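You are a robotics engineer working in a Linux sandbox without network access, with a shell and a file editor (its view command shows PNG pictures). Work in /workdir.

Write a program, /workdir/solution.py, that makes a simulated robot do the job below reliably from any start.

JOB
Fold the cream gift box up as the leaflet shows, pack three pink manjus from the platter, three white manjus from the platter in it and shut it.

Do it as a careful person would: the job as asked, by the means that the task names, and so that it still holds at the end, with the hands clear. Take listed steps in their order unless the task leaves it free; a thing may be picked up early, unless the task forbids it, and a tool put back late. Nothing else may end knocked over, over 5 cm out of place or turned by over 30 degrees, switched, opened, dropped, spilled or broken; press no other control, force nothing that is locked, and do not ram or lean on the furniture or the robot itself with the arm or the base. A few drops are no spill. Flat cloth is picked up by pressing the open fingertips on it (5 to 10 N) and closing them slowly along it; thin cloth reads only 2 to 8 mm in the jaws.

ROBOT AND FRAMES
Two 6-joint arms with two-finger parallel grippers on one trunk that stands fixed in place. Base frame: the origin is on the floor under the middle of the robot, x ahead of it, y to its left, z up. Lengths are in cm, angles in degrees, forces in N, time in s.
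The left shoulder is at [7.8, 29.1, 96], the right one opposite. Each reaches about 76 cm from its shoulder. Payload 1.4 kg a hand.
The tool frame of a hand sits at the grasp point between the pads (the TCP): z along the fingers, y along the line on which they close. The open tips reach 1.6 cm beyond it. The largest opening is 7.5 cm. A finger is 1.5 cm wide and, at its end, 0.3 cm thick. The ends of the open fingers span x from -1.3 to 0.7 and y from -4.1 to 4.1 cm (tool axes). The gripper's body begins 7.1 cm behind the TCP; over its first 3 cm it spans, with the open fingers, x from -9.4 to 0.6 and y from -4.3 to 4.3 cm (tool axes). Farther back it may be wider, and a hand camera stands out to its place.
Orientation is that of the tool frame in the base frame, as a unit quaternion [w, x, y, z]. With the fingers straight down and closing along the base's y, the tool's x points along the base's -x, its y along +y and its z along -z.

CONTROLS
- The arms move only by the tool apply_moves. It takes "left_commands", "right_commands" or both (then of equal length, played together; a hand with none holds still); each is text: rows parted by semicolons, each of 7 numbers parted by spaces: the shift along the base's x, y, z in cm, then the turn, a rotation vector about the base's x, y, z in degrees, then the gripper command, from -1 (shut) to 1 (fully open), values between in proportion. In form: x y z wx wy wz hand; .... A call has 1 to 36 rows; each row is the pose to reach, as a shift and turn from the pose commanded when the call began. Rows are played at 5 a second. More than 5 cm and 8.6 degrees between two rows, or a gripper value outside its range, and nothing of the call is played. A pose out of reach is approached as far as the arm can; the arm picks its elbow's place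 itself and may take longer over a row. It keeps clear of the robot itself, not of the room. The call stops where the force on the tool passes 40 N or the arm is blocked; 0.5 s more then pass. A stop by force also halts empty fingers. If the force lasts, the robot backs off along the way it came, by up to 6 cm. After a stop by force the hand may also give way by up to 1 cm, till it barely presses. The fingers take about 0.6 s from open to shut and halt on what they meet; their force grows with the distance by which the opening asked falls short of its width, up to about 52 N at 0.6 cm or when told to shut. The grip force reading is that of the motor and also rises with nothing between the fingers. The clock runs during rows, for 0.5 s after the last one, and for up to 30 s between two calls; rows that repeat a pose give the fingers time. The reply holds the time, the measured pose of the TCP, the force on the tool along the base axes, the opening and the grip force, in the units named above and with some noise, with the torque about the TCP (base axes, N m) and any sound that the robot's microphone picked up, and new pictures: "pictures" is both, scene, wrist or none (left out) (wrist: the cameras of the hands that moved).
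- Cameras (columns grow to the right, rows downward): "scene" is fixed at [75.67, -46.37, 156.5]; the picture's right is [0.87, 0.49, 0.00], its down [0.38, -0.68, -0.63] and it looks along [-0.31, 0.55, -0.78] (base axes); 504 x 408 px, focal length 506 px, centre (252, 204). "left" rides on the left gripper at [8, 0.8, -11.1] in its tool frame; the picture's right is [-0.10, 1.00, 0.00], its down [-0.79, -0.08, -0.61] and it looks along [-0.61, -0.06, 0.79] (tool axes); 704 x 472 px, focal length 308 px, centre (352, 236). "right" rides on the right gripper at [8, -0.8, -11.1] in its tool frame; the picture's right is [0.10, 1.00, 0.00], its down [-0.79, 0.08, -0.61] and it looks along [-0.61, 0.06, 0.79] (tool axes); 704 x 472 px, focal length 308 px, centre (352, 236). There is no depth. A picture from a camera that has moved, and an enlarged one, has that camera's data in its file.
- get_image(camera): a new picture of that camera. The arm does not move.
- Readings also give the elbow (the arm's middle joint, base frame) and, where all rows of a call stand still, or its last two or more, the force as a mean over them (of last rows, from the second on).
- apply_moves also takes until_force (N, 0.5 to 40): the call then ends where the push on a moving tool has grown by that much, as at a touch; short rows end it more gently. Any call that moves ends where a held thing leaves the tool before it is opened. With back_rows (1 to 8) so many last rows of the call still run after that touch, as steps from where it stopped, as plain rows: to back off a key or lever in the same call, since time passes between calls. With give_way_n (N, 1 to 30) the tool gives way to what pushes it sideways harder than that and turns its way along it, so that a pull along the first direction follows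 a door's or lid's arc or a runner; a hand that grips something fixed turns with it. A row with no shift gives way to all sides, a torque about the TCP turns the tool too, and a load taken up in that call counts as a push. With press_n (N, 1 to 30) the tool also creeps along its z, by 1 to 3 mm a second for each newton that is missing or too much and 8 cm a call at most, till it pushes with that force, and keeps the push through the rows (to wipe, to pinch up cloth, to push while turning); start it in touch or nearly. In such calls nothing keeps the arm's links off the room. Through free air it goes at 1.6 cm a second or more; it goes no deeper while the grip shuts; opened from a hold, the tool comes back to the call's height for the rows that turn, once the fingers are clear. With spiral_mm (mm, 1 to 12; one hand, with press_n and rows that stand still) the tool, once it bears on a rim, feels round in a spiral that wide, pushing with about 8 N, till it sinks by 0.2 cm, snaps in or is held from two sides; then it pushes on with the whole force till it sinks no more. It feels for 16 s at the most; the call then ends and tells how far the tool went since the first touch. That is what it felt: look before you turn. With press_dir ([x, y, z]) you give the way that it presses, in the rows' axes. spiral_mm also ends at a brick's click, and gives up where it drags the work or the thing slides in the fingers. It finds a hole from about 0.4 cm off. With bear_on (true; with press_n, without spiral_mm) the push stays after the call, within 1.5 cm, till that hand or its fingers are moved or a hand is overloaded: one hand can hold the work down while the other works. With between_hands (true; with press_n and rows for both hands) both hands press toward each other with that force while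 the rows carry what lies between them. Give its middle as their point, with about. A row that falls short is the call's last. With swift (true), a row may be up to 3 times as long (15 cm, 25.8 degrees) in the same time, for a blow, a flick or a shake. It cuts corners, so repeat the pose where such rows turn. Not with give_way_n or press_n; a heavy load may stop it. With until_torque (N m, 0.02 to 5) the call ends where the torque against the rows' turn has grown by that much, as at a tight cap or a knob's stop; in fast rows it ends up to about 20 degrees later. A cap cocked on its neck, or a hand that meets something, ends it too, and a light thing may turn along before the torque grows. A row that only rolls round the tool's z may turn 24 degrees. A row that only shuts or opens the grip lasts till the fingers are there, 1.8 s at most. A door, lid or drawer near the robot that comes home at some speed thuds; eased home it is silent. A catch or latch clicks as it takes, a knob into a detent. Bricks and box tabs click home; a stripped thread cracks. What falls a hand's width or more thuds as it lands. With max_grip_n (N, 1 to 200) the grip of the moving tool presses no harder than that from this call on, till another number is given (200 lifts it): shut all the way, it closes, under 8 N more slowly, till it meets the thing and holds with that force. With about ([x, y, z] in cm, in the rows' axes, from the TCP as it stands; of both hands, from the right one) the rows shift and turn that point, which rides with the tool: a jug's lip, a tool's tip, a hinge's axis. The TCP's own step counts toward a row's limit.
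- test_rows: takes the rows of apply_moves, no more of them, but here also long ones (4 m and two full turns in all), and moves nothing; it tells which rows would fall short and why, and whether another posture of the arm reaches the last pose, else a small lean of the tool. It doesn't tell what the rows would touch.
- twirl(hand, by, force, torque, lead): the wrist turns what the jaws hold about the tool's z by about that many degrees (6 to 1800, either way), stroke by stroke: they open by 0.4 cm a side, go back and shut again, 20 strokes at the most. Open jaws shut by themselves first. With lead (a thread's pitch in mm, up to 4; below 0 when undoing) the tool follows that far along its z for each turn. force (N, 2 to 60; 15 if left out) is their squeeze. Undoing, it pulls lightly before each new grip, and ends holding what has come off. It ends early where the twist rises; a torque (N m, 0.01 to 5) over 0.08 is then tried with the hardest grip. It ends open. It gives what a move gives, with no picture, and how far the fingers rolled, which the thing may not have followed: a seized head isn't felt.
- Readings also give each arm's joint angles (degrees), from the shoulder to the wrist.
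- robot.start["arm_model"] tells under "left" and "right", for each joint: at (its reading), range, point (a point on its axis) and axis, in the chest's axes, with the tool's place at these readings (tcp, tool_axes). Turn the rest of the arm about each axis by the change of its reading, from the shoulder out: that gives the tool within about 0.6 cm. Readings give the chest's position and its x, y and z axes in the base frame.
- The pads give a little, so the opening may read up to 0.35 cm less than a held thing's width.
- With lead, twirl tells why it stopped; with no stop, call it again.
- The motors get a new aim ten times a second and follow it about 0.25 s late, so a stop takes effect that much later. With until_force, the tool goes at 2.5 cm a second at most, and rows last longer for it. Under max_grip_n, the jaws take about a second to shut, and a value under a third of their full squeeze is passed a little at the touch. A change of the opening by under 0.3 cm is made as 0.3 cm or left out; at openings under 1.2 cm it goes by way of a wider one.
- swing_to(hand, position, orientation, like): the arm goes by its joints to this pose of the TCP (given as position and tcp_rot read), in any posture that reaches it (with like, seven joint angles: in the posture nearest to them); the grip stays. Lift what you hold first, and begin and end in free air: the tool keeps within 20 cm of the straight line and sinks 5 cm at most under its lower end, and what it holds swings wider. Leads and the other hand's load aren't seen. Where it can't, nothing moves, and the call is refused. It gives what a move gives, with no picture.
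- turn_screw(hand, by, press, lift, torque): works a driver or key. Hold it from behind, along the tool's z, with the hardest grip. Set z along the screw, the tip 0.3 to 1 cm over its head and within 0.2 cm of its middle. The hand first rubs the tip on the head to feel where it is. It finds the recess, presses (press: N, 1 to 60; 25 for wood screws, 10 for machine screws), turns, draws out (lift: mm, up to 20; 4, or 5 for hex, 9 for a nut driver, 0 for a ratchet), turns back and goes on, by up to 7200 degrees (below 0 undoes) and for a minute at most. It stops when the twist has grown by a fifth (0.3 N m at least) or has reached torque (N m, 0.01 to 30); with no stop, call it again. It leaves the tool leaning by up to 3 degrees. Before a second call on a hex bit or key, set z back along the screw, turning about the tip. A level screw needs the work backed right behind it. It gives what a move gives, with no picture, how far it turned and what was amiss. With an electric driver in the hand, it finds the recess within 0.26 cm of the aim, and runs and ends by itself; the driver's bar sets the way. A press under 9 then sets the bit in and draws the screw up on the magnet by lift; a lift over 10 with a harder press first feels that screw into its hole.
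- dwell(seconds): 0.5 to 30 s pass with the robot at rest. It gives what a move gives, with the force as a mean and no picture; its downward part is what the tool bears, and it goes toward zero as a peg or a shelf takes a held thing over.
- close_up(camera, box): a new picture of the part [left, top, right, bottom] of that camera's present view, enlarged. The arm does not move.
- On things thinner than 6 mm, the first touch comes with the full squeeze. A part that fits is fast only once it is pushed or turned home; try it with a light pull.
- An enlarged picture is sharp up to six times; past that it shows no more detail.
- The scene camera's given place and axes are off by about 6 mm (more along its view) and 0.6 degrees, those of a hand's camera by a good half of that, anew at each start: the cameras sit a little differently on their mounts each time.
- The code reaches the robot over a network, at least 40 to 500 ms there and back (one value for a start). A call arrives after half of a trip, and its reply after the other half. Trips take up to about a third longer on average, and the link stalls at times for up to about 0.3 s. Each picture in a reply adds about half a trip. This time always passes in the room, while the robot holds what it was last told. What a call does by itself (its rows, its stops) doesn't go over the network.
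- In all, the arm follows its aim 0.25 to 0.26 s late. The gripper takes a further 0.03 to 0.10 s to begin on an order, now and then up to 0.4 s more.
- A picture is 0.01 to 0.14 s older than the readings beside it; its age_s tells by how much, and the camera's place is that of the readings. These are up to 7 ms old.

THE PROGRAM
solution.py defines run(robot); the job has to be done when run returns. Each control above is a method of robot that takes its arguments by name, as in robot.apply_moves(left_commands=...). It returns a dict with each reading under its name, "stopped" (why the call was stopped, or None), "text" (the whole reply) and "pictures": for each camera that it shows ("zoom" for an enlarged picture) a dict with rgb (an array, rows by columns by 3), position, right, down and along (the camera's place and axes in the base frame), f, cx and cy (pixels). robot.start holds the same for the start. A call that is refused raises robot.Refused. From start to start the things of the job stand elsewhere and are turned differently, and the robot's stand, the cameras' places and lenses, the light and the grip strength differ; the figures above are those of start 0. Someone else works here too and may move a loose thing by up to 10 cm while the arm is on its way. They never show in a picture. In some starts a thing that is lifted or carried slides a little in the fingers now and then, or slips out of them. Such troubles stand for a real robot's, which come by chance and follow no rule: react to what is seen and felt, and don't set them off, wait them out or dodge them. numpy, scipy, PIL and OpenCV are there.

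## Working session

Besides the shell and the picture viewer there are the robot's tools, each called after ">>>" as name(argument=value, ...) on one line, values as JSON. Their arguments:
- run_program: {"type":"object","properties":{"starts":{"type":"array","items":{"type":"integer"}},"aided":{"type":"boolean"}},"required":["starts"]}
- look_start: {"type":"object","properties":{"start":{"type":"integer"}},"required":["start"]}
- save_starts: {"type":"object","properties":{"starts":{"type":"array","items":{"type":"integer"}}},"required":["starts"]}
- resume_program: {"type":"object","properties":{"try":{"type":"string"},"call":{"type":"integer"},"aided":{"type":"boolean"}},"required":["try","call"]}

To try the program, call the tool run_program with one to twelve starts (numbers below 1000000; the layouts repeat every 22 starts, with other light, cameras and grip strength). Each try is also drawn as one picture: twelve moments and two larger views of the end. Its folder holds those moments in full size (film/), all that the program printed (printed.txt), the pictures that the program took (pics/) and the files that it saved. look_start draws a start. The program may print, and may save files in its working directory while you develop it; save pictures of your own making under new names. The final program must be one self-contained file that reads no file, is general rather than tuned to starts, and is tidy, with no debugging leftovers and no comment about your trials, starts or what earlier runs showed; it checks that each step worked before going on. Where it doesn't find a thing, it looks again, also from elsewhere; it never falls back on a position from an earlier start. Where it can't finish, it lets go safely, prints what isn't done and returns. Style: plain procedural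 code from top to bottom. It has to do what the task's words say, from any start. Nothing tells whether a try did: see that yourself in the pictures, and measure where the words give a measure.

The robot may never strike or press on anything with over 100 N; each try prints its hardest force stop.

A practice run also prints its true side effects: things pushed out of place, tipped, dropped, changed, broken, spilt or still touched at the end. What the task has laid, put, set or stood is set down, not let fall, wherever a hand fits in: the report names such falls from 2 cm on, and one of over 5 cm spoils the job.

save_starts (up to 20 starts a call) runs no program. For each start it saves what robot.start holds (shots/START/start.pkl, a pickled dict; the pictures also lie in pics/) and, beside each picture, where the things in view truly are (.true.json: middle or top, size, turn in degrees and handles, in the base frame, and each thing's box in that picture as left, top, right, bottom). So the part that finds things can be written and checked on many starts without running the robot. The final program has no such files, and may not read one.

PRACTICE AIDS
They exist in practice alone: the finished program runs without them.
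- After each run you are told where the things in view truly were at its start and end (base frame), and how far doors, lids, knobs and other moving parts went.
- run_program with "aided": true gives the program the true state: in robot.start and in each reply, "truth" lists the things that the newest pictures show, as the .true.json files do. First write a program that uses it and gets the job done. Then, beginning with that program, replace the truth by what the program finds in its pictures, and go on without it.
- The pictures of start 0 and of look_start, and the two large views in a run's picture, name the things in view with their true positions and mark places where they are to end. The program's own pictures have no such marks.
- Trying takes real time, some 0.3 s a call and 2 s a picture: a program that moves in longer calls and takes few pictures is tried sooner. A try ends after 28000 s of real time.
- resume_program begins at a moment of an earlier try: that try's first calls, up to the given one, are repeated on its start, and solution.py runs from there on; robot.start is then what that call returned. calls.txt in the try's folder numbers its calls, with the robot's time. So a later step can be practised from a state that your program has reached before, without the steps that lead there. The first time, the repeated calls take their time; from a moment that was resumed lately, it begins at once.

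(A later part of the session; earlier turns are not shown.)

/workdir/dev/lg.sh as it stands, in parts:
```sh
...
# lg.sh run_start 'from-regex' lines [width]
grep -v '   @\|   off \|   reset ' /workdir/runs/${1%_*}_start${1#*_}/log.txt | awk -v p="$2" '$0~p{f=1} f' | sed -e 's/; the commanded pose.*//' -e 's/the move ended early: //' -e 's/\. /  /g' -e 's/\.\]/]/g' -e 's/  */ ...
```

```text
truly, at the end (base frame, cm): cream gift box middle [37.6, 9.1, 72.1], turned -43.0 degrees; pink manju middle [35.8, 6.9, 73.7], turned -10.0 degrees; cream gift box inside top [37.7, 9.2, 72.3], turned -43.0 degrees; pink manju middle [31.5, 11.6, 73.7], turned -6.0 degrees; pink manju middle [40.1, 11.7, 73.7], turned -17.0 degrees; white manju middle [35.5, 15.4, 73.7], turned 34.0 degrees; white manju middle [44.7, 7.4, 73.7], turned -73.0 degrees; white manju middle [40.0, 3.1, 73.7], turned -18.0 degrees; cream gift box left side middle [30.2, 16.0, 74.7], turned to 90.7 degrees (shut 90.0, open 0.0); cream gift box back wall middle [42.9, 14.8, 74.7], turned to 87.7 degrees (shut 90.0, open 0.0); cream gift box lid middle [38.1, 9.6, 77.0], turned to 94.2 degrees (shut 90.0, open 0.0)
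truly, parts that move: cream gift box left front ear turns from 90 (shut) to 0 (open) degrees: -0 at the start, -8.6 to 149.8 on the way, 89.6 at the end; cream gift box front wall turns from 90 (shut) to 0 (open) degrees: -0 at the start, -0 to 90.6 on the way, 89.4 at the end; cream gift box left side turns from 90 (shut) to 0 (open) degrees: 0 at the start, 0 to 138.8 on the way, 90.7 at the end; cream gift box wall top turns from 90 (shut) to 0 (open) degrees: -0 at the start, -0 to 87.9 on the way, 87.3 at the end; cream gift box inner wall turns from 90 (shut) to 0 (open) degrees: -0 at the start, -0 to 124.3 on the way, 91.8 at the end; cream gift box left back ear turns from 90 (shut) to 0 (open) degrees: 0 at the start, -8.6 to 153.8 on the way, 90.1 at the end; cream gift box back wall turns from 90 (shut) to 0 (open) degrees: -0 at the start, -1.1 to 90.5 on the way, 87.7 at the end; cream gift box right front ear turns from 90 (shut) to 0 (open) degrees: -0 at the start, -9.3 to 149.8 on the way, 89.6 at the end
Trying to fold the right wing: the left hand is held up
Trying to fold the right wing: the move ended early: stopped in row 36 (right hand): the arm was blocked (hand on something outside); the commanded pose is now the measured one
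The box is folded, packed and shut.

start 116: the program ran to its end; ended at 1971 s after 668 calls; force stops 0; side effects: none; picture: runs/108_start116/film.png
truly, at the start (base frame, cm): cream gift box middle [32.2, 23.3, 72.1], turned -54.0 degrees; pink manju middle [45.0, -3.0, 74.2], turned -45.0 degrees; cream gift box inside top [32.3, 23.4, 72.3], turned -54.0 degrees; pink manju middle [56.1, 8.0, 74.2], turned -45.0 degrees; pink manju middle [50.6, 2.5, 74.2], turned -45.0 degrees; white manju middle [50.7, -8.7, 74.2], turned -45.0 degrees; white manju middle [56.2, -3.2, 74.2], turned -45.0 degrees; white manju middle [61.7, 2.3, 74.2], turned -45.0 degrees; cream gift box front wall middle [23.9, 17.3, 72.1], turned to -0.0 degrees (shut 90.0, open 0.0); cream gift box wall top middle [21.5, 15.6, 72.1], turned to -0.0 degrees (shut 90.0, open 0.0); cream gift box right front ear middle [31.3, 7.0, 72.1], turned to -0.0 degrees (shut 90.0, open 0.0); cream gift box right side middle [39.6, 13.0, 72.1], turned to 0.0 degrees (shut 90.0, open 0.0); cream gift box inner wall middle [19.2, 14.0, 72.1], turned to -0.0 degrees (shut 90.0, open 0.0); cream gift box back wall middle [40.5, 29.3, 72.1], turned to -0.0 degrees (shut 90.0, open 0.0); cream gift box left front ear middle [16.4, 27.6, 72.1], turned to -0.0 degrees (shut 90.0, open 0.0); cream gift box right back ear middle [47.9, 19.0, 72.1], turned to 0.0 degrees (shut 90.0, open 0.0)
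truly, at the end (base frame, cm): cream gift box middle [35.1, 9.0, 72.1], turned -46.0 degrees; white manju middle [29.3, 10.9, 73.7], turned -72.0 degrees; cream gift box left side middle [28.1, 16.3, 74.7], turned to 90.5 degrees (shut 90.0, open 0.0); cream gift box back wall middle [40.7, 14.4, 74.7], turned to 87.7 degrees (shut 90.0, open 0.0); gift box leaflet middle [66.4, 48.5, 85.3], turned -44.0 degrees; cream gift box lid middle [35.6, 9.5, 76.9], turned to 94.9 degrees (shut 90.0, open 0.0)
truly, parts that move: cream gift box front wall turns from 90 (shut) to 0 (open) degrees: -0 at the start, -0 to 90.6 on the way, 89.4 at the end; cream gift box wall top turns from 90 (shut) to 0 (open) degrees: -0 at the start, -0 to 89.8 on the way, 87.5 at the end; cream gift box right front ear turns from 90 (shut) to 0 (open) degrees: -0 at the start, -14.9 to 148 on the way, 89.6 at the end; cream gift box right side turns from 90 (shut) to 0 (open) degrees: 0 at the start, 0 to 141.8 on the way, 90 at the end; cream gift box inner wall turns from 90 (shut) to 0 (open) degrees: -0 at the start, -0 to 128.6 on the way, 91.6 at the end; cream gift box back wall turns from 90 (shut) to 0 (open) degrees: -0 at the start, -0.9 to 90.5 on the way, 87.7 at the end; cream gift box left front ear turns from 90 (shut) to 0 (open) degrees: -0 at the start, -1.1 to 149 on the way, 89.6 at the end; cream gift box right back ear turns from 90 (shut) to 0 (open) degrees: 0 at the start, -1.7 to 153.3 on the way, 89.5 at the end
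Trying to fold the right side: the right hand is held up
Trying to fold the right side: the right hand is held up
Trying to fold the tuck flap: the left hand is held up
Trying to fold the tuck flap: the left hand is held up
Trying to fold the right wing: the left hand is held up
Trying to fold the right wing: the left hand is held up
Trying to pack a pink manju: the hand does not see the manju at its place
The box is folded, packed and shut.

start 117: the program ran to its end; ended at 1554 s after 555 calls; force stops 0; side effects: none; picture: runs/108_start117/film.png
truly, at the start (base frame, cm): cream gift box middle [33.8, 19.6, 72.1], turned -45.0 degrees; pink manju middle [45.0, -3.0, 74.2], turned -45.0 degrees; cream gift box inside top [33.9, 19.7, 72.3], turned -45.0 degrees; pink manju middle [50.6, 2.5, 74.2], turned -45.0 degrees; pink manju middle [56.1, 8.0, 74.2], turned -45.0 degrees; white manju middle [61.7, 2.3, 74.2], turned -45.0 degrees; white manju middle [56.2, -3.2, 74.2], turned -45.0 degrees; white manju middle [50.7, -8.7, 74.2], turned -45.0 degrees; cream gift box front wall middle [26.5, 12.4, 72.1], turned to -0.0 degrees (shut 90.0, open 0.0); cream gift box wall top middle [24.5, 10.3, 72.1], turned to -0.0 degrees (shut 90.0, open 0.0); cream gift box inner wall middle [22.5, 8.3, 72.1], turned to -0.0 degrees (shut 90.0, open 0.0); cream gift box right front ear middle [35.5, 3.4, 72.1], turned to -0.0 degrees (shut 90.0, open 0.0); cream gift box right side middle [42.7, 10.6, 72.1], turned to 0.0 degrees (shut 90.0, open 0.0); cream gift box left front ear middle [17.5, 21.3, 72.1], turned to -0.0 degrees (shut 90.0, open 0.0); cream gift box left side middle [24.8, 28.6, 72.1], turned to 0.0 degrees (shut 90.0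, open 0.0); cream gift box back wall middle [41.0, 26.8, 72.1], turned to -0.0 degrees (shut 90.0, open 0.0)
truly, at the end (base frame, cm): cream gift box middle [35.3, 9.7, 72.1], turned -46.0 degrees; white manju middle [29.1, 12.2, 73.7], turned 33.0 degrees; cream gift box left side middle [28.3, 17.0, 74.7], turned to 89.7 degrees (shut 90.0, open 0.0); cream gift box back wall middle [40.9, 15.1, 74.7], turned to 87.7 degrees (shut 90.0, open 0.0); gift box leaflet middle [65.7, 49.9, 85.3], turned -44.0 degrees; cream gift box lid middle [35.8, 10.2, 77.0], turned to 94.0 degrees (shut 90.0, open 0.0); cream gift box wall top middle [30.0, 4.6, 77.3], turned to 88.1 degrees (shut 90.0, open 0.0)
truly, parts that move: cream gift box front wall turns from 90 (shut) to 0 (open) degrees: -0 at the start, -0 to 90.6 on the way, 89.4 at the end; cream gift box wall top turns from 90 (shut) to 0 (open) degrees: -0 at the start, -0 to 88.3 on the way, 88.1 at the end; cream gift box inner wall turns from 90 (shut) to 0 (open) degrees: -0 at the start, -0 to 122.7 on the way, 91 at the end; cream gift box right front ear turns from 90 (shut) to 0 (open) degrees: -0 at the start, -10.2 to 148.5 on the way, 89.6 at the end; cream gift box right side turns from 90 (shut) to 0 (open) degrees: 0 at the start, 0 to 139.5 on the way, 89.6 at the end; cream gift box left front ear turns from 90 (shut) to 0 (open) degrees: -0 at the start, -1.2 to 149.7 on the way, 89.6 at the end; cream gift box left side turns from 90 (shut) to 0 (open) degrees: 0 at the start, 0 to 139.4 on the way, 89.7 at the end; cream gift box back wall turns from 90 (shut) to 0 (open) degrees: -0 at the start, -1 to 90.5 on the way, 87.7 at the end
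Trying to fold the left front ear: no room to fold the left front ear
Trying to fold the left front ear: no room to fold the left front ear
Trying to pack a pink manju: the hand does not see the manju at its place
The box is folded, packed and shut.

start 118: the program ran to its end; ended at 1359 s after 504 calls; force stops 0; side effects: none; picture: runs/108_start118/film.png
truly, at the start (base frame, cm): cream gift box middle [44.1, 11.7, 72.1], turned -50.0 degrees; pink manju middle [55.7, -13.6, 74.2], turned -45.0 degrees; cream gift box inside top [44.3, 11.8, 72.3], turned -50.0 degrees; pink manju middle [66.7, -2.6, 74.2], turned -45.0 degrees; pink manju middle [61.2, -8.1, 74.2], turned -45.0 degrees; white manju middle [61.3, -19.3, 74.2], turned -45.0 degrees; white manju middle [72.3, -8.3, 74.2], turned -45.0 degrees; white manju middle [66.8, -13.8, 74.2], turned -45.0 degrees; cream gift box left front ear middle [28.1, 14.7, 72.1], turned to -0.0 degrees (shut 90.0, open 0.0); cream gift box inner wall middle [32.0, 1.3, 72.1], turned to -0.0 degrees (shut 90.0, open 0.0); cream gift box wall top middle [34.2, 3.2, 72.1], turned to -0.0 degrees (shut 90.0, open 0.0); cream gift box front wall middle [36.4, 5.1, 72.1], turned to -0.0 degrees (shut 90.0, open 0.0); cream gift box left side middle [35.9, 21.4, 72.1], turned to 0.0 degrees (shut 90.0, open 0.0); cream gift box right front ear middle [44.6, -4.6, 72.1], turned to -0.0 degrees (shut 90.0, open 0.0); cream gift box left back ear middle [43.6, 28.0, 72.1], turned to 0.0 degrees (shut 90.0, open 0.0); cream gift box right side middle [52.4, 2.0, 72.1], turned to 0.0 degrees (shut 90.0, open 0.0)
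truly, at the end (base frame, cm): cream gift box middle [34.3, 8.7, 72.1], turned -45.0 degrees; pink manju middle [32.3, 6.9, 73.7], turned -3.0 degrees; pink manju middle [28.2, 11.2, 73.7], turned -1.0 degrees; pink manju middle [37.3, 11.9, 73.7], turned -13.0 degrees; white manju middle [41.5, 6.7, 73.7], turned -39.0 degrees; white manju middle [36.7, 3.0, 73.7], turned -14.0 degrees; cream gift box left side middle [27.2, 15.9, 74.7], turned to 90.3 degrees (shut 90.0, open 0.0); cream gift box back wall middle [39.8, 14.2, 74.7], turned to 87.5 degrees (shut 90.0, open 0.0); cream gift box lid middle [34.8, 9.2, 77.3], turned to 92.2 degrees (shut 90.0, open 0.0)
truly, parts that move: cream gift box left front ear turns from 90 (shut) to 0 (open) degrees: -0 at the start, -14.2 to 149.3 on the way, 89.6 at the end; cream gift box inner wall turns from 90 (shut) to 0 (open) degrees: -0 at the start, -0 to 127 on the way, 92.1 at the end; cream gift box wall top turns from 90 (shut) to 0 (open) degrees: -0 at the start, -0 to 88.9 on the way, 87.1 at the end; cream gift box front wall turns from 90 (shut) to 0 (open) degrees: -0 at the start, -0 to 90.7 on the way, 89.4 at the end; cream gift box left side turns from 90 (shut) to 0 (open) degrees: 0 at the start, 0 to 141.4 on the way, 90.3 at the end; cream gift box right front ear turns from 90 (shut) to 0 (open) degrees: -0 at the start, -14.9 to 147.2 on the way, 89.6 at the end; cream gift box left back ear turns from 90 (shut) to 0 (open) degrees: 0 at the start, -14.2 to 153.4 on the way, 89.5 at the end; cream gift box right side turns from 90 (shut) to 0 (open) degrees: 0 at the start, 0 to 141.8 on the way, 89.6 at the end
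Trying to pack a white manju: the hand does not see the manju at its place
The box is folded, packed and shut.

start 119: the program ran to its end; ended at 1222 s after 475 calls; force stops 0; side effects: none; picture: runs/108_start119/film.png
truly, at the start (base frame, cm): cream gift box middle [37.3, 16.7, 72.1], turned -44.0 degrees; pink manju middle [48.6, -6.6, 74.2], turned -45.0 degrees; cream gift box inside top [37.4, 16.8, 72.3], turned -44.0 degrees; pink manju middle [59.6, 4.5, 74.2], turned -45.0 degrees; pink manju middle [54.1, -1.1, 74.2], turned -45.0 degrees; white manju middle [59.8, -6.7, 74.2], turned -45.0 degrees; white manju middle [65.3, -1.2, 74.2], turned -45.0 degrees; white manju middle [54.2, -12.2, 74.2], turned -45.0 degrees; cream gift box front wall middle [30.2, 9.3, 72.1], turned to -0.0 degrees (shut 90.0, open 0.0); cream gift box left front ear middle [21.0, 18.1, 72.1], turned to -0.0 degrees (shut 90.0, open 0.0); cream gift box left side middle [28.1, 25.5, 72.1], turned to 0.0 degrees (shut 90.0, open 0.0); cream gift box wall top middle [28.2, 7.2, 72.1], turned to -0.0 degrees (shut 90.0, open 0.0); cream gift box inner wall middle [26.2, 5.2, 72.1], turned to -0.0 degrees (shut 90.0, open 0.0); cream gift box back wall middle [44.4, 24.0, 72.1], turned to -0.0 degrees (shut 90.0, open 0.0); cream gift box left back ear middle [35.2, 32.8, 72.1], turned to 0.0 degrees (shut 90.0, open 0.0); cream gift box right front ear middle [39.3, 0.5, 72.1], turned to -0.0 degrees (shut 90.0, open 0.0)
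truly, at the end (base frame, cm): cream gift box middle [24.2, 11.1, 72.2], turned -42.0 degrees; pink manju middle [48.6, -6.6, 74.2], turned -45.0 degrees; cream gift box inside top [24.3, 11.3, 72.3], turned -42.0 degrees; pink manju middle [59.6, 4.5, 74.2], turned -45.0 degrees; pink manju middle [54.1, -1.1, 74.2], turned -45.0 degrees; white manju middle [59.8, -6.7, 74.2], turned -45.0 degrees; white manju middle [65.3, -1.2, 74.2], turned -45.0 degrees; white manju middle [54.2, -12.2, 74.2], turned -45.0 degrees; cream gift box left lid wing middle [29.2, 34.0, 72.2], turned to 0.1 degrees (shut 90.0, open 0.0); cream gift box lid flap middle [43.0, 31.9, 74.0], turned to 61.9 degrees (shut 90.0, open 0.0); cream gift box lid middle [37.6, 25.9, 72.1], turned to 0.0 degrees (shut 90.0, open 0.0); cream gift box left back ear middle [23.7, 21.5, 74.7], turned to 90.3 degrees (shut 90.0, open 0.0); cream gift box back wall middle [31.1, 18.7, 72.2], turned to -0.0 degrees (shut 90.0, open 0.0); cream gift box left side middle [16.7, 18.0, 74.7], turned to 89.2 degrees (shut 90.0, open 0.0); cream gift box right lid wing middle [45.6, 19.1, 73.9], turned to 65.8 degrees (shut 90.0, open 0.0); cream gift box right back ear middle [34.5, 11.6, 74.7], turned to 90.6 degrees (shut 90.0, open 0.0)
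truly, parts that move: cream gift box front wall turns from 90 (shut) to 0 (open) degrees: -0 at the start, -0 to 90.6 on the way, 89.4 at the end; cream gift box left front ear turns from 90 (shut) to 0 (open) degrees: -0 at the start, -12.9 to 149.7 on the way, 89.6 at the end; cream gift box left side turns from 90 (shut) to 0 (open) degrees: 0 at the start, 0 to 140.8 on the way, 89.2 at the end; cream gift box wall top turns from 90 (shut) to 0 (open) degrees: -0 at the start, -0 to 90.1 on the way, 88 at the end; cream gift box inner wall turns from 90 (shut) to 0 (open) degrees: -0 at the start, -0 to 124.3 on the way, 91.2 at the end; cream gift box back wall turns from 90 (shut) to 0 (open) degrees: -0 at the start, -1 to 0.2 on the way, -0 at the end; cream gift box left back ear turns from 90 (shut) to 0 (open) degrees: 0 at the start, -12.9 to 153.3 on the way, 90.3 at the end; cream gift box right front ear turns from 90 (shut) to 0 (open) degrees: -0 at the start, -9.3 to 148.4 on the way, 89.6 at the end
Trying to raise a side: the left hand is held up
Trying to fold the tuck flap: the move ended early: stopped in row 34 (right hand): the arm was blocked (hand on something outside); the commanded pose is now the measured one
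Trying to fold the tuck flap: the move ended early: stopped in row 12 (right hand): the arm was blocked (hand on something outside); the commanded pose is now the measured one
Trying to fold the right wing: the move ended early: stopped in row 35 (right hand): the arm was blocked (hand on something outside); the commanded pose is now the measured one
While withdrawing: the move ended early: stopped in row 5 (right hand): the arm was blocked (hand on something outside); the commanded pose is now the measured one
Trying to fold the right wing: the move ended early: stopped in row 36 (right hand): the arm was blocked (hand on something outside); the commanded pose is now the measured one
Trying to fold the right wing: the move ended early: stopped in row 12 (right hand): the arm was blocked (hand on something outside); the commanded pose is now the measured one
Trying to fold the right wing: the move ended early: stopped in row 7 (right hand): the arm was blocked (hand on something outside); the commanded pose is now the measured one
Trying to fold the right wing: the move ended early: stopped in row 12 (right hand): the arm was blocked (hand on something outside); the commanded pose is now the measured one
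Trying to fold the right wing: the move ended early: stopped in row 12 (right hand): the arm was blocked (hand on something outside); the commanded pose is now the measured one
Trying to fold the right wing: the move ended early: stopped in row 7 (right hand): the arm was blocked (hand on something outside); the commanded pose is now the measured one
Stopped: could not fold the right wing. Not done: fold the back wall, the wings and the flap; bring the manjus within reach; pack the pink manjus; pack the white manjus; leave the platter at its place; shut the box.

start 120: the program ran to its end; ended at 1620 s after 570 calls; force stops 0; side effects: none; picture: runs/108_start120/film.png
truly, at the start (base frame, cm): cream gift box middle [39.4, 16.1, 72.1], turned -50.0 degrees; pink manju middle [52.1, -10.1, 74.2], turned -45.0 degrees; cream gift box inside top [39.5, 16.2, 72.3], turned -50.0 degrees; pink manju middle [57.6, -4.6, 74.2], turned -45.0 degrees; pink manju middle [63.1, 0.9, 74.2], turned -45.0 degrees; white manju middle [68.8, -4.7, 74.2], turned -45.0 degrees; white manju middle [57.8, -15.8, 74.2], turned -45.0 degrees; white manju middle [63.3, -10.2, 74.2], turned -45.0 degrees; cream gift box front wall middle [31.6, 9.5, 72.1], turned to -0.0 degrees (shut 90.0, open 0.0); cream gift box wall top middle [29.3, 7.6, 72.1], turned to -0.0 degrees (shut 90.0, open 0.0); cream gift box inner wall middle [27.2, 5.8, 72.1], turned to -0.0 degrees (shut 90.0, open 0.0); cream gift box left front ear middle [23.3, 19.2, 72.1], turned to -0.0 degrees (shut 90.0, open 0.0); cream gift box left side middle [31.2, 25.8, 72.1], turned to 0.0 degrees (shut 90.0, open 0.0); cream gift box right front ear middle [39.7, -0.2, 72.1], turned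 to -0.0 degrees (shut 90.0, open 0.0); cream gift box right side middle [47.6, 6.4, 72.1], turned to 0.0 degrees (shut 90.0, open 0.0); cream gift box back wall middle [47.2, 22.7, 72.1], turned to -0.0 degrees (shut 90.0, open 0.0)
truly, at the end (base frame, cm): cream gift box middle [35.0, 9.6, 72.1], turned -45.0 degrees; pink manju middle [37.7, 2.6, 73.7], turned -101.0 degrees; white manju middle [37.5, 12.0, 73.7], turned -8.0 degrees; white manju middle [33.2, 16.2, 73.7], turned 10.0 degrees; white manju middle [41.7, 7.9, 73.7], turned -39.0 degrees; cream gift box left side middle [27.8, 16.7, 74.7], turned to 90.3 degrees (shut 90.0, open 0.0); cream gift box back wall middle [40.5, 15.1, 74.7], turned to 87.7 degrees (shut 90.0, open 0.0); cream gift box lid middle [35.5, 10.1, 77.0], turned to 94.4 degrees (shut 90.0, open 0.0)
truly, parts that move: cream gift box front wall turns from 90 (shut) to 0 (open) degrees: -0 at the start, -0 to 90.6 on the way, 89.4 at the end; cream gift box wall top turns from 90 (shut) to 0 (open) degrees: -0 at the start, -0 to 88.7 on the way, 87.2 at the end; cream gift box inner wall turns from 90 (shut) to 0 (open) degrees: -0 at the start, -0 to 124.7 on the way, 91.9 at the end; cream gift box left front ear turns from 90 (shut) to 0 (open) degrees: -0 at the start, -14.8 to 149.9 on the way, 89.6 at the end; cream gift box left side turns from 90 (shut) to 0 (open) degrees: 0 at the start, 0 to 141.7 on the way, 90.3 at the end; cream gift box right front ear turns from 90 (shut) to 0 (open) degrees: -0 at the start, -17.2 to 148.8 on the way, 89.6 at the end; cream gift box right side turns from 90 (shut) to 0 (open) degrees: 0 at the start, 0 to 142.4 on the way, 89.8 at the end; cream gift box back wall turns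 from 90 (shut) to 0 (open) degrees: -0 at the start, -1.1 to 90.5 on the way, 87.7 at the end
Trying to pack a white manju: what was held has left the fingers
The box is folded, packed and shut.

start 121: the program ran to its end; ended at 1563 s after 503 calls; force stops 0; side effects: none; picture: runs/108_start121/film.png
truly, at the start (base frame, cm): cream gift box middle [37.5, 18.6, 72.1], turned -45.0 degrees; pink manju middle [54.1, -1.1, 74.2], turned -45.0 degrees; cream gift box inside top [37.6, 18.7, 72.3], turned -45.0 degrees; pink manju middle [59.6, 4.5, 74.2], turned -45.0 degrees; pink manju middle [48.6, -6.6, 74.2], turned -45.0 degrees; white manju middle [65.3, -1.2, 74.2], turned -45.0 degrees; white manju middle [59.8, -6.7, 74.2], turned -45.0 degrees; white manju middle [54.2, -12.2, 74.2], turned -45.0 degrees; cream gift box front wall middle [30.3, 11.4, 72.1], turned to -0.0 degrees (shut 90.0, open 0.0); cream gift box wall top middle [28.2, 9.4, 72.1], turned to -0.0 degrees (shut 90.0, open 0.0); cream gift box left front ear middle [21.3, 20.4, 72.1], turned to -0.0 degrees (shut 90.0, open 0.0); cream gift box inner wall middle [26.2, 7.4, 72.1], turned to -0.0 degrees (shut 90.0, open 0.0); cream gift box left side middle [28.6, 27.6, 72.1], turned to 0.0 degrees (shut 90.0, open 0.0); cream gift box right front ear middle [39.2, 2.4, 72.1], turned to -0.0 degrees (shut 90.0, open 0.0); cream gift box back wall middle [44.8, 25.8, 72.1], turned to -0.0 degrees (shut 90.0, open 0.0); cream gift box right side middle [46.5, 9.6, 72.1], turned to 0.0 degrees (shut 90.0, open 0.0)
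truly, at the end (base frame, cm): pink manju middle [38.2, 2.6, 73.7], turned -113.0 degrees; pink manju middle [38.8, 11.6, 73.7], turned -25.0 degrees; white manju middle [42.7, 6.9, 73.7], turned -66.0 degrees; white manju middle [34.3, 15.2, 73.7], turned 13.0 degrees; white manju middle [29.6, 10.6, 73.7], turned -14.0 degrees; cream gift box left side middle [29.2, 16.2, 74.7], turned to 90.4 degrees (shut 90.0, open 0.0); cream gift box back wall middle [41.9, 14.5, 74.7], turned to 87.7 degrees (shut 90.0, open 0.0); cream gift box lid middle [36.9, 9.5, 77.1], turned to 93.8 degrees (shut 90.0, open 0.0); gift box leaflet middle [69.0, 46.0, 85.3], turned -44.0 degrees
truly, parts that move: cream gift box front wall turns from 90 (shut) to 0 (open) degrees: -0 at the start, -0 to 90.7 on the way, 89.4 at the end; cream gift box wall top turns from 90 (shut) to 0 (open) degrees: -0 at the start, -0 to 87.5 on the way, 86.8 at the end; cream gift box left front ear turns from 90 (shut) to 0 (open) degrees: -0 at the start, -12.9 to 149.4 on the way, 89.6 at the end; cream gift box inner wall turns from 90 (shut) to 0 (open) degrees: -0 at the start, -0 to 126.8 on the way, 92.4 at the end; cream gift box left side turns from 90 (shut) to 0 (open) degrees: 0 at the start, 0 to 140.8 on the way, 90.4 at the end; cream gift box right front ear turns from 90 (shut) to 0 (open) degrees: -0 at the start, -15.6 to 148.1 on the way, 89.6 at the end; cream gift box back wall turns from 90 (shut) to 0 (open) degrees: -0 at the start, -1.1 to 90.5 on the way, 87.7 at the end; cream gift box right side turns from 90 (shut) to 0 (open) degrees: 0 at the start, 0 to 141.9 on the way, 89.7 at the end
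The box is folded, packed and shut.

start 122: the program ran to its end; ended at 1376 s after 510 calls; force stops 0; side effects: none; picture: runs/108_start122/film.png
truly, at the start (base frame, cm): cream gift box middle [38.2, 17.8, 72.1], turned -44.0 degrees; pink manju middle [54.1, -1.1, 74.2], turned -45.0 degrees; cream gift box inside top [38.3, 17.9, 72.3], turned -44.0 degrees; pink manju middle [59.6, 4.5, 74.2], turned -45.0 degrees; pink manju middle [48.6, -6.6, 74.2], turned -45.0 degrees; white manju middle [54.2, -12.2, 74.2], turned -45.0 degrees; white manju middle [59.8, -6.7, 74.2], turned -45.0 degrees; white manju middle [65.3, -1.2, 74.2], turned -45.0 degrees; cream gift box left front ear middle [22.0, 19.3, 72.1], turned to -0.0 degrees (shut 90.0, open 0.0); cream gift box front wall middle [31.1, 10.5, 72.1], turned to -0.0 degrees (shut 90.0, open 0.0); cream gift box wall top middle [29.1, 8.4, 72.1], turned to -0.0 degrees (shut 90.0, open 0.0); cream gift box left side middle [29.1, 26.7, 72.1], turned to 0.0 degrees (shut 90.0, open 0.0); cream gift box inner wall middle [27.1, 6.3, 72.1], turned to -0.0 degrees (shut 90.0, open 0.0); cream gift box left back ear middle [36.2, 33.9, 72.1], turned to 0.0 degrees (shut 90.0, open 0.0); cream gift box back wall middle [45.3, 25.1, 72.1], turned to -0.0 degrees (shut 90.0, open 0.0); cream gift box right front ear middle [40.2, 1.6, 72.1], turned to -0.0 degrees (shut 90.0, open 0.0)
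truly, at the end (base frame, cm): white manju middle [28.6, 8.8, 73.7], turned -70.0 degrees; cream gift box left side middle [26.6, 14.8, 74.7], turned to 90.9 degrees (shut 90.0, open 0.0); cream gift box back wall middle [39.2, 13.0, 74.7], turned to 87.7 degrees (shut 90.0, open 0.0); gift box leaflet middle [68.5, 47.1, 85.3], turned -45.0 degrees; cream gift box lid middle [34.2, 8.1, 77.0], turned to 94.3 degrees (shut 90.0, open 0.0)
truly, parts that move: cream gift box left front ear turns from 90 (shut) to 0 (open) degrees: -0 at the start, -11.2 to 149.7 on the way, 89.6 at the end; cream gift box front wall turns from 90 (shut) to 0 (open) degrees: -0 at the start, -0 to 90.5 on the way, 89.4 at the end; cream gift box wall top turns from 90 (shut) to 0 (open) degrees: -0 at the start, -0 to 89.3 on the way, 87.7 at the end; cream gift box left side turns from 90 (shut) to 0 (open) degrees: 0 at the start, 0 to 140 on the way, 90.9 at the end; cream gift box inner wall turns from 90 (shut) to 0 (open) degrees: -0 at the start, -0 to 124.9 on the way, 91.5 at the end; cream gift box left back ear turns from 90 (shut) to 0 (open) degrees: 0 at the start, -11.2 to 153.8 on the way, 89.5 at the end; cream gift box back wall turns from 90 (shut) to 0 (open) degrees: -0 at the start, -0.9 to 90.5 on the way, 87.7 at the end; cream gift box right front ear turns from 90 (shut) to 0 (open) degrees: -0 at the start, -9.4 to 147.5 on the way, 89.6 at the end
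Trying to raise a side: the left hand is held up
The box is folded, packed and shut.

start 123: the program ran to its end; ended at 1369 s after 478 calls; force stops 0; side effects: none; picture: runs/108_start123/film.png
truly, at the start (base frame, cm): cream gift box middle [38.2, 16.0, 72.1], turned -45.0 degrees; pink manju middle [59.6, 4.5, 74.2], turned -45.0 degrees; cream gift box inside top [38.3, 16.1, 72.3], turned -45.0 degrees; pink manju middle [54.1, -1.1, 74.2], turned -45.0 degrees; pink manju middle [48.6, -6.6, 74.2], turned -45.0 degrees; white manju middle [59.8, -6.7, 74.2], turned -45.0 degrees; white manju middle [54.2, -12.2, 74.2], turned -45.0 degrees; white manju middle [65.3, -1.2, 74.2], turned -45.0 degrees; cream gift box front wall middle [30.9, 8.8, 72.1], turned to -0.0 degrees (shut 90.0, open 0.0); cream gift box wall top middle [28.9, 6.8, 72.1], turned to -0.0 degrees (shut 90.0, open 0.0); cream gift box inner wall middle [26.9, 4.8, 72.1], turned to -0.0 degrees (shut 90.0, open 0.0); cream gift box left front ear middle [22.0, 17.9, 72.1], turned to -0.0 degrees (shut 90.0, open 0.0); cream gift box left side middle [29.3, 25.1, 72.1], turned to 0.0 degrees (shut 90.0, open 0.0); cream gift box right front ear middle [39.8, -0.2, 72.1], turned to -0.0 degrees (shut 90.0, open 0.0); cream gift box right side middle [47.1, 7.0, 72.1], turned to 0.0 degrees (shut 90.0, open 0.0); cream gift box back wall middle [45.5, 23.2, 72.1], turned to -0.0 degrees (shut 90.0, open 0.0)
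truly, at the end (base frame, cm): cream gift box middle [37.0, 8.5, 72.1], turned -44.0 degrees; white manju middle [31.5, 9.7, 73.7], turned -85.0 degrees; cream gift box left side middle [29.7, 15.6, 74.7], turned to 91.2 degrees (shut 90.0, open 0.0); cream gift box back wall middle [42.4, 14.1, 74.7], turned to 87.7 degrees (shut 90.0, open 0.0); cream gift box lid middle [37.5, 9.0, 77.0], turned to 94.6 degrees (shut 90.0, open 0.0)
truly, parts that move: cream gift box front wall turns from 90 (shut) to 0 (open) degrees: -0 at the start, -0.1 to 90.7 on the way, 89.5 at the end; cream gift box wall top turns from 90 (shut) to 0 (open) degrees: -0 at the start, -0 to 82 on the way, 81.8 at the end; cream gift box inner wall turns from 90 (shut) to 0 (open) degrees: -0 at the start, -0 to 125.1 on the way, 97.3 at the end; cream gift box left front ear turns from 90 (shut) to 0 (open) degrees: -0 at the start, -11.9 to 149.4 on the way, 89.6 at the end; cream gift box left side turns from 90 (shut) to 0 (open) degrees: 0 at the start, 0 to 140.3 on the way, 91.2 at the end; cream gift box right front ear turns from 90 (shut) to 0 (open) degrees: -0 at the start, -13.5 to 148.1 on the way, 89.6 at the end; cream gift box right side turns from 90 (shut) to 0 (open) degrees: 0 at the start, 0 to 141.1 on the way, 89.9 at the end; cream gift box back wall turns from 90 (shut) to 0 (open) degrees: -0 at the start, -1 to 90.5 on the way, 87.7 at the end
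The box is folded, packed and shut.
```

```bash
cd /workdir; cp solution.py bak/solution_108.py
python3 - <<'EOF'
from PIL import Image, ImageDraw
M=Image.new('RGB',(494*4,400*3))
for i,s in enumerate(range(112,124)):
    im=Image.open(f'/workdir/runs/108_start{s}/film.png').crop((73,600,567,1000)).convert('RGB')
    ImageDraw.Draw(im).text((5,5),str(s),fill=(255,0,0))
    M.paste(im,(494*(i%4),400*(i//4)))
M.save('/workdir/view/end108.png')
EOF
```

```text
(no output)
```

View /workdir/view/end108.png

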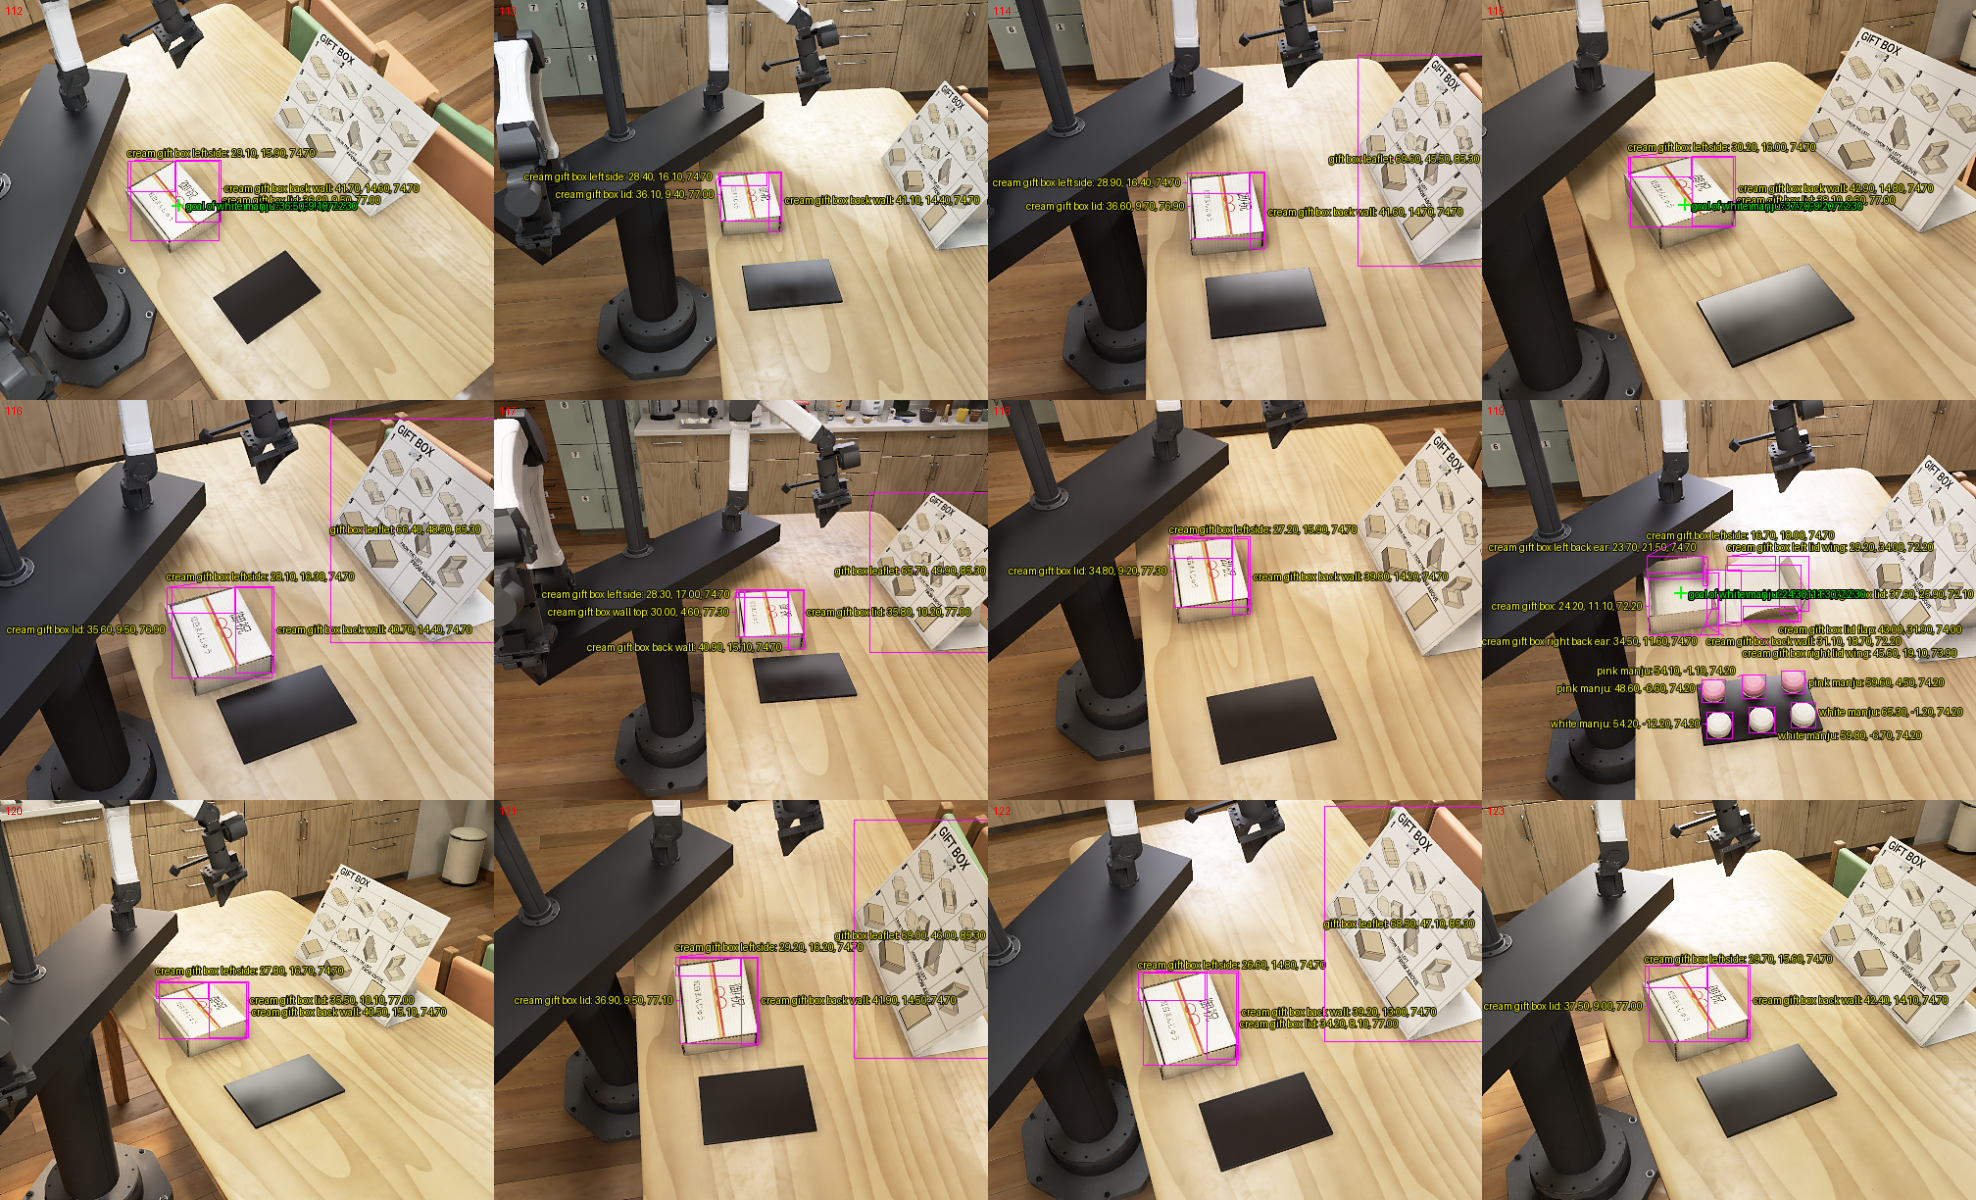

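```bash
cd /workdir; ls -t dev/*.py | head -8; for r in 102 103 104 105; do echo "== $r"; ls -d runs/${r}_*; grep -v '   @' runs/${r}_start31/log.txt | sed -e 's/; the commanded pose.*//' -e 's/the move ended early: //' -e 's/the arm was blocked (hand on something outside)/BLK/' -e 's/  */ /g' | grep -v '^ joints\|^ #' | head -42 | cut -c1-170; done
```

```text
dev/x_block.py
dev/x_press.py
dev/ask.py
dev/fv.py
dev/watch.py
dev/t9.py
dev/t8.py
dev/t7.py
== 102
runs/102_start31
 > fold the right wing l c0.0 lf4.2 p[10. 19. 6.] z[-0.1 0. ] r c1.2 robot2.2 p[-7. 15. 0.] z[-0.2 0.5] ap1.8
holder [31.06 27.75 72.3 ] [[-0.33, -0.92, 0.23], [-0.75, 0.4, 0.53], [-0.57, 0.0, -0.82]] [ 1.01 2.32 -19. ]
T alone6 ok dt 0.8 F [-0.5, 0.1, 8.8] off [-0.6 -0.2 -0.3] lag [ 0. 3. 1. 3. 0. -0.]
T alone12 ok dt 1.7 F [0.0, 0.5, 13.9] off [-1.1 -0.3 -0.7] lag [-0. 6. 3. 7. 1. -0.]
 relax stopped in row 1 (right hand): the arm was blocked
T alone19 ok dt 2.7 F [-1.2, 0.7, 16.2] off [-1.9 -1.6 -0.8] lag [-1. 8. 4. 11. 1. -0.]
 off right [-0.02 0.2 0.31]
 reset right [-0.12 0.21 0.25]
T both19 still STOP stopped in row 8 (right hand dt 2.8 F [-2.4, -4.9, 0.9] off [-0.3 -0.2 -0. ] lag [0. 0. 0. 0. 0. 0.]
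 off right [0.44 0.83 1.7 ]
 reset right [-0.31 -0.08 -0.25]
T both19 moving STOP stopped in row 8 (right hand dt 2.8 F [-2.2, -4.4, 1.4] off [-0.2 0. 0.2] lag [0. 0. 0. 0. 0. 0.]
 off right [0.46 1.01 1.86]
 reset right [0.02 0.25 0.2 ]
T both19 then moving STOP stopped in row 15 (right han dt 4.2 F [-3.0, -6.2, 1.5] off [-0.4 -0.4 -0.1] lag [0. 0. 0. 0. 0. 0.]
 relax stopped in row 1 (right hand): the arm was blocked
T both19 hold5 ok dt 3.7 F [0.9, 2.2, 18.4] off [-1.5 -1.3 -1. ] lag [-1. 8. 4. 12. 1. -0.]
 relax stopped in row 1 (right hand): the arm was blocked
T both swift ok dt 2.9 F [0.8, 3.4, 16.9] off [-1.6 -2. -0.8] lag [-0. 8. 3. 11. 1. -1.]
 relax stopped in row 1 (right hand): the arm was blocked
T both giveway STOP stopped in row 10 (right han dt 3.2 F [-0.3, -2.3, 1.5] off [-1.1 -1.4 -0.1] lag [0. 0. 0. 0. 0. 0.]
 off right [0.43 0.9 1.2 ]
 reset right [-0.26 0.29 0.2 ]
T both until STOP stopped in row 8 (right hand dt 7.3 F [-2.0, -6.4, 1.1] off [-0.3 -0.1 0. ] lag [0. 0. 0. 0. 0. 0.]
 relax stopped in row 1 (right hand): the arm was blocked
T both ease2 ok dt 3.2 F [-1.3, -0.5, 17.7] off [-1.6 -1.5 -0.8] lag [-0. 8. 5. 11. 1. -0.]
 relax stopped in row 1 (right hand): the arm was blocked
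T alone ease2 STOP stopped in row 12 (right han dt 3.6 F [-1.3, -4.1, 1.7] off [-0.8 -1.3 -0.1] lag [0. 0. 0. 0. 0. 0.]
 off right [0.33 0.98 1.27]
 reset right [-0.22 0.26 0.24]
 relax stopped in row 5 (right hand): BLK
T both roll STOP stopped in row 11 (right han dt 3.3 F [-2.1, -4.7, 1.1] off [-0.1 -0.1 -0.1] lag [0. 0. 0. 0. 0. 0.]
 relax stopped in row 1 (right hand): the arm was blocked
T both wgrip STOP stopped in row 11 (right han dt 3.6 F [-0.8, -4.0, 1.6] off [-0.8 -1.1 -0. ] lag [0. 0. 0. 0. 0. 0.]
 relax stopped in row 1 (right hand): the arm was blocked
T seq STOP stopped in row 10 (right han dt 3.2 F [0.0, -3.1, 1.1] off [-1. -1.3 -0.1] lag [0. 0. 0. 0. 0. 0.]
 relax stopped in row 1 (right hand): the arm was blocked
The box is folded, packed and shut.
== 103
runs/103_start31
 > fold the right wing l c0.0 lf4.2 p[10. 19. 6.] z[-0.1 0. ] r c1.2 robot2.2 p[-7. 15. 0.] z[-0.2 0.5] ap1.8
 off right [ 0.05 -0.24 -0.33]
 reset right [-0.18 -0.14 -0.29]
 off right [0.43 0.61 0.98]
 reset right [-0.16 0.17 0.03]
 off right [0.4 1.07 1.83]
 reset right [0.05 0.3 0.32]
T 19 | S8ro | S8ro | S8ro
 off right [0.25 0.69 1.74]
 reset right [-0.12 0.21 0.27]
 off right [-0.5 0.11 -0.27]
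 reset right [-0.26 0.15 -0.12]
 off right [0.48 0.83 1.04]
 reset right [-0.18 0.15 0.1 ]
T 25>19 | S16ro | S14ro | S14ro
 off right [0.48 1.02 1.39]
 reset right [-0.21 0.24 0.24]
 off right [-0.16 0.35 0.26]
 reset right [-0.19 0.26 0.03]
 off right [0.43 0.79 1.49]
 reset right [-0.22 0.1 -0.05]
T 19 hold5 | S13ro | S13ro | S13ro
 off right [0.42 0.77 1.69]
 reset right [-0.16 0.48 0.51]
 off right [0.28 0.88 1.33]
 reset right [-0.14 0.3 0.26]
 off right [0.32 0.83 1.16]
 reset right [-0.1 -0.11 -0.21]
T 19 out4 | S9ro | S9ro | ok(F21 z-0.9 r-0.7)/ok/S3ro
 off right [0. 0. 0.]
 reset right [0. 0. 0.]
 off right [0.75 1.14 1.57]
 reset right [0.02 0.3 0.26]
 off right [0.79 1.16 1.85]
 reset right [-0.02 -0.01 -0.24]
T 19 in3 | S10ro | S8ro | S8ro
 off right [0.67 1.14 1.64]
 reset right [-0.01 0.21 0.22]
 off right [0.79 1.03 1.93]
 reset right [-0.03 0.19 0.07]
 off right [0.76 1.26 1.97]
 reset right [-0.23 0.27 0.22]
== 104
runs/104_start31
 > fold the tuck flap l c0.0 lf6.9 p[0. 29. 3.] z[-0. -0.1] r c0.7 lbe1.1 p[-3. 17. 0.] z[-0.1 0.4] ap1.3
[279] up L [-0.2 27.3 1.9] e[-0.2 -0.1 -0.8] F[-0. 13. -1.] g6.6 ls=89 lbe=91 lf=24 rbe=91 box[0.8 0.4]1
Trying to fold the tuck flap: stopped in row 9 (right hand): BLK
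 off left [ 0.51 0.11 -0.12]
 reset left [ 0.36 0.05 -0.17]
 off right [0.4 0.11 0.96]
 reset right [0.27 0.23 0.07]
 = [293] look u9.2 v26.2 -45 q0.82 e[-0. -0.2] 1 lf8
 > fold the tuck flap l c0.2 lf6.9 p[6. 29. 4.] z[-0. -0.2] r c1.4 lbe0.9 p[6. 17. 0.] z[0.2 0.5] ap0.5
Trying to fold the tuck flap: stopped in row 16 (right hand): BLK
 off left [-0.06 -0.04 -0.04]
 reset left [ 0.05 0.04 -0.05]
 off right [ 0.67 -0.36 1.37]
 reset right [ 0.28 -0.16 0.05]
 = [312] look u8.8 v25.8 -44 q0.82 e[ 0. -0.2] 1 lf8
 > move the box l c0.0 base2.9 p[10. 3. 7.] z[0. 0.] 
[318] moved L [10.8 2.9 3.1] e[-0.1 -0.1 -0.3] F[-1. -1. 0.] g0.2 fw=89 wt=89 iw=90 rfe=90 rs=90 box[1.4 0.6]0
 = [321] look u9.3 v26.0 -45 q0.79 e[ 0. -0.2] 1
 > fold the tuck flap l c0.7 lf6.9 p[3. 29. 4.] z[-0. -0.2] r c0.7 lbe1.2 p[0. 18. 0.] z[-0.1 0.4] ap1.3
Trying to fold the tuck flap: stopped in row 16 (right hand): BLK
 off left [ 0.04 0.05 -0.06]
 reset left [ 0.08 0.08 -0.06]
 off right [1.05 0.04 1.66]
 reset right [0.57 0.02 0.12]
 = [341] look u9.1 v25.4 -45 q0.80 e[ 0. -0.2] 1 lf7/10
 > fold the tuck flap l c0.5 lf6.9 p[6. 29. 4.] z[0. -0.2] r c1.2 lbe0.9 p[6. 17. 0.] z[0.2 0.5] ap0.8
Trying to fold the tuck flap: stopped in row 16 (right hand): BLK
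 off left [-0.02 0.05 -0.05]
 reset left [ 0.07 -0.06 -0.05]
 off right [ 0.81 -0.3 1.37]
 reset right [ 0.32 -0.25 0.06]
 = [360] look u8.9 v24.9 -45 q0.80 e[-0. -0.3] 1 lf9
 > fold the tuck flap l c0.3 lf6.9 p[6. 29. 4.] z[-0. -0.2] r c1.4 lbe0.9 p[6. 18. 0.] z[0.2 0.5] ap0.8
Trying to fold the tuck flap: stopped in row 16 (right hand): BLK
 off left [ 0.05 0.01 -0.1 ]
 reset left [ 0.14 -0. -0.05]
 off right [ 0.82 -0.31 1.34]
 reset right [ 0.36 -0.21 0.09]
 = [378] look u8.5 v24.5 -44 q0.82 e[-0. -0.2] 1 lf8
 > move the box l c0.0 base2.9 p[10. 3. 7.] z[0. 0.] 
[384] moved L [11.1 4.1 3.1] e[-0.1 -0.2 -0.3] F[-3. 0. -0.] g0.2 box[1.8 1.7]0
 = [387] look u9.4 v25.8 -45 q0.81 e[ 0. -0.2] 1
== 105
runs/105_start31
 off right [-0.04 -0.18 -0.09]
 reset right [-0.06 -0.23 -0.15]
 off right [0.45 0.16 0.75]
 reset right [0.3 0.25 0.75]
T lid (0, 17.5, 25, 0, -90, 0.0) d63 room 1.2 ok(F20 z-1.6 r-1.1) S11ro
T lid (0, 17.5, 25, 0, -45) no room -99.0 l
T lid (0, 17.5, 25, 0, 45) no room -99.0 l
 off right [0.99 0.01 1.39]
 reset right [ 0.63 -0.15 0.42]
 off right [0.48 0.08 0.39]
 reset right [ 0.42 -0.02 0.23]
T lid (0, 17.5, 25, 0, 90, 0.0) d63 room 2.3 ok(F18 z-1.5 r-1.2) ok(F20 z-1.5 r-1.2)
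 off right [ 0.03 -0.02 -0.13]
 reset right [-0.07 0.11 0.07]
 off right [1.02 0.55 1.63]
 reset right [0.55 0.14 0.72]
T lid open (0, 17.5, 25, 0, -90, 3.0) d63 room 1.7 S11ro S11ro
T lid near (6, 16, 10, 0, -90) no room -99.0 l
T lid near (6, 16, 10, 0, 90) no room -99.0 l
T lid far (6, 24, 35, 0, 0) no room -99.0 l
T base (0, 0, 25, 0, -90) no room -4.6 robot
T base (0, 0, 25, 0, 90) no room -2.4 robot
 off right [ 0.83 -0.01 1.46]
 reset right [0.31 0.22 0.48]
 off right [0.22 0.22 0.44]
 reset right [0.22 0.22 0.44]
T base (0, 0, 0, 0, 0, 0.0) d46 room 0.7 ok(F20 z-0.7 r-0.5) ok(F20 z-0.8 r-0.5)
 off right [ 0.01 -0.09 -0.01]
 reset right [-0.13 0.06 -0.01]
 off right [0.25 0.57 0.26]
 reset right [0.25 0.57 0.26]
T table (19, 8, 25, 0, 0, 0.0) d51 room 5.0 ok(F18 z-1.1 r-1.0) ok(F19 z-1.1 r-1.2)
T table (19, 8, 0, 0, 0) no room -99.0 table
T table (18, 22, 35, 0, 0) no room -99.0 table
 off left [-0.29 0.1 -0.07]
 reset left [-0.34 0.14 -0.02]
 off left [ 0.24 0.24 -0.01]
 reset left [ 0.24 0.24 -0.01]
T left lid (0, 17.5, 10, 0, 0, 0.0) d32 room 6.3 ok(F23 z-0.2 r-0.3) ok(F22 z-0.2 r-0.2)
 off left [ 0.14 -0.19 0.06]
 reset left [ 0.3 -0.04 0.3 ]
 off left [ 0.27 -0.09 0.07]
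```

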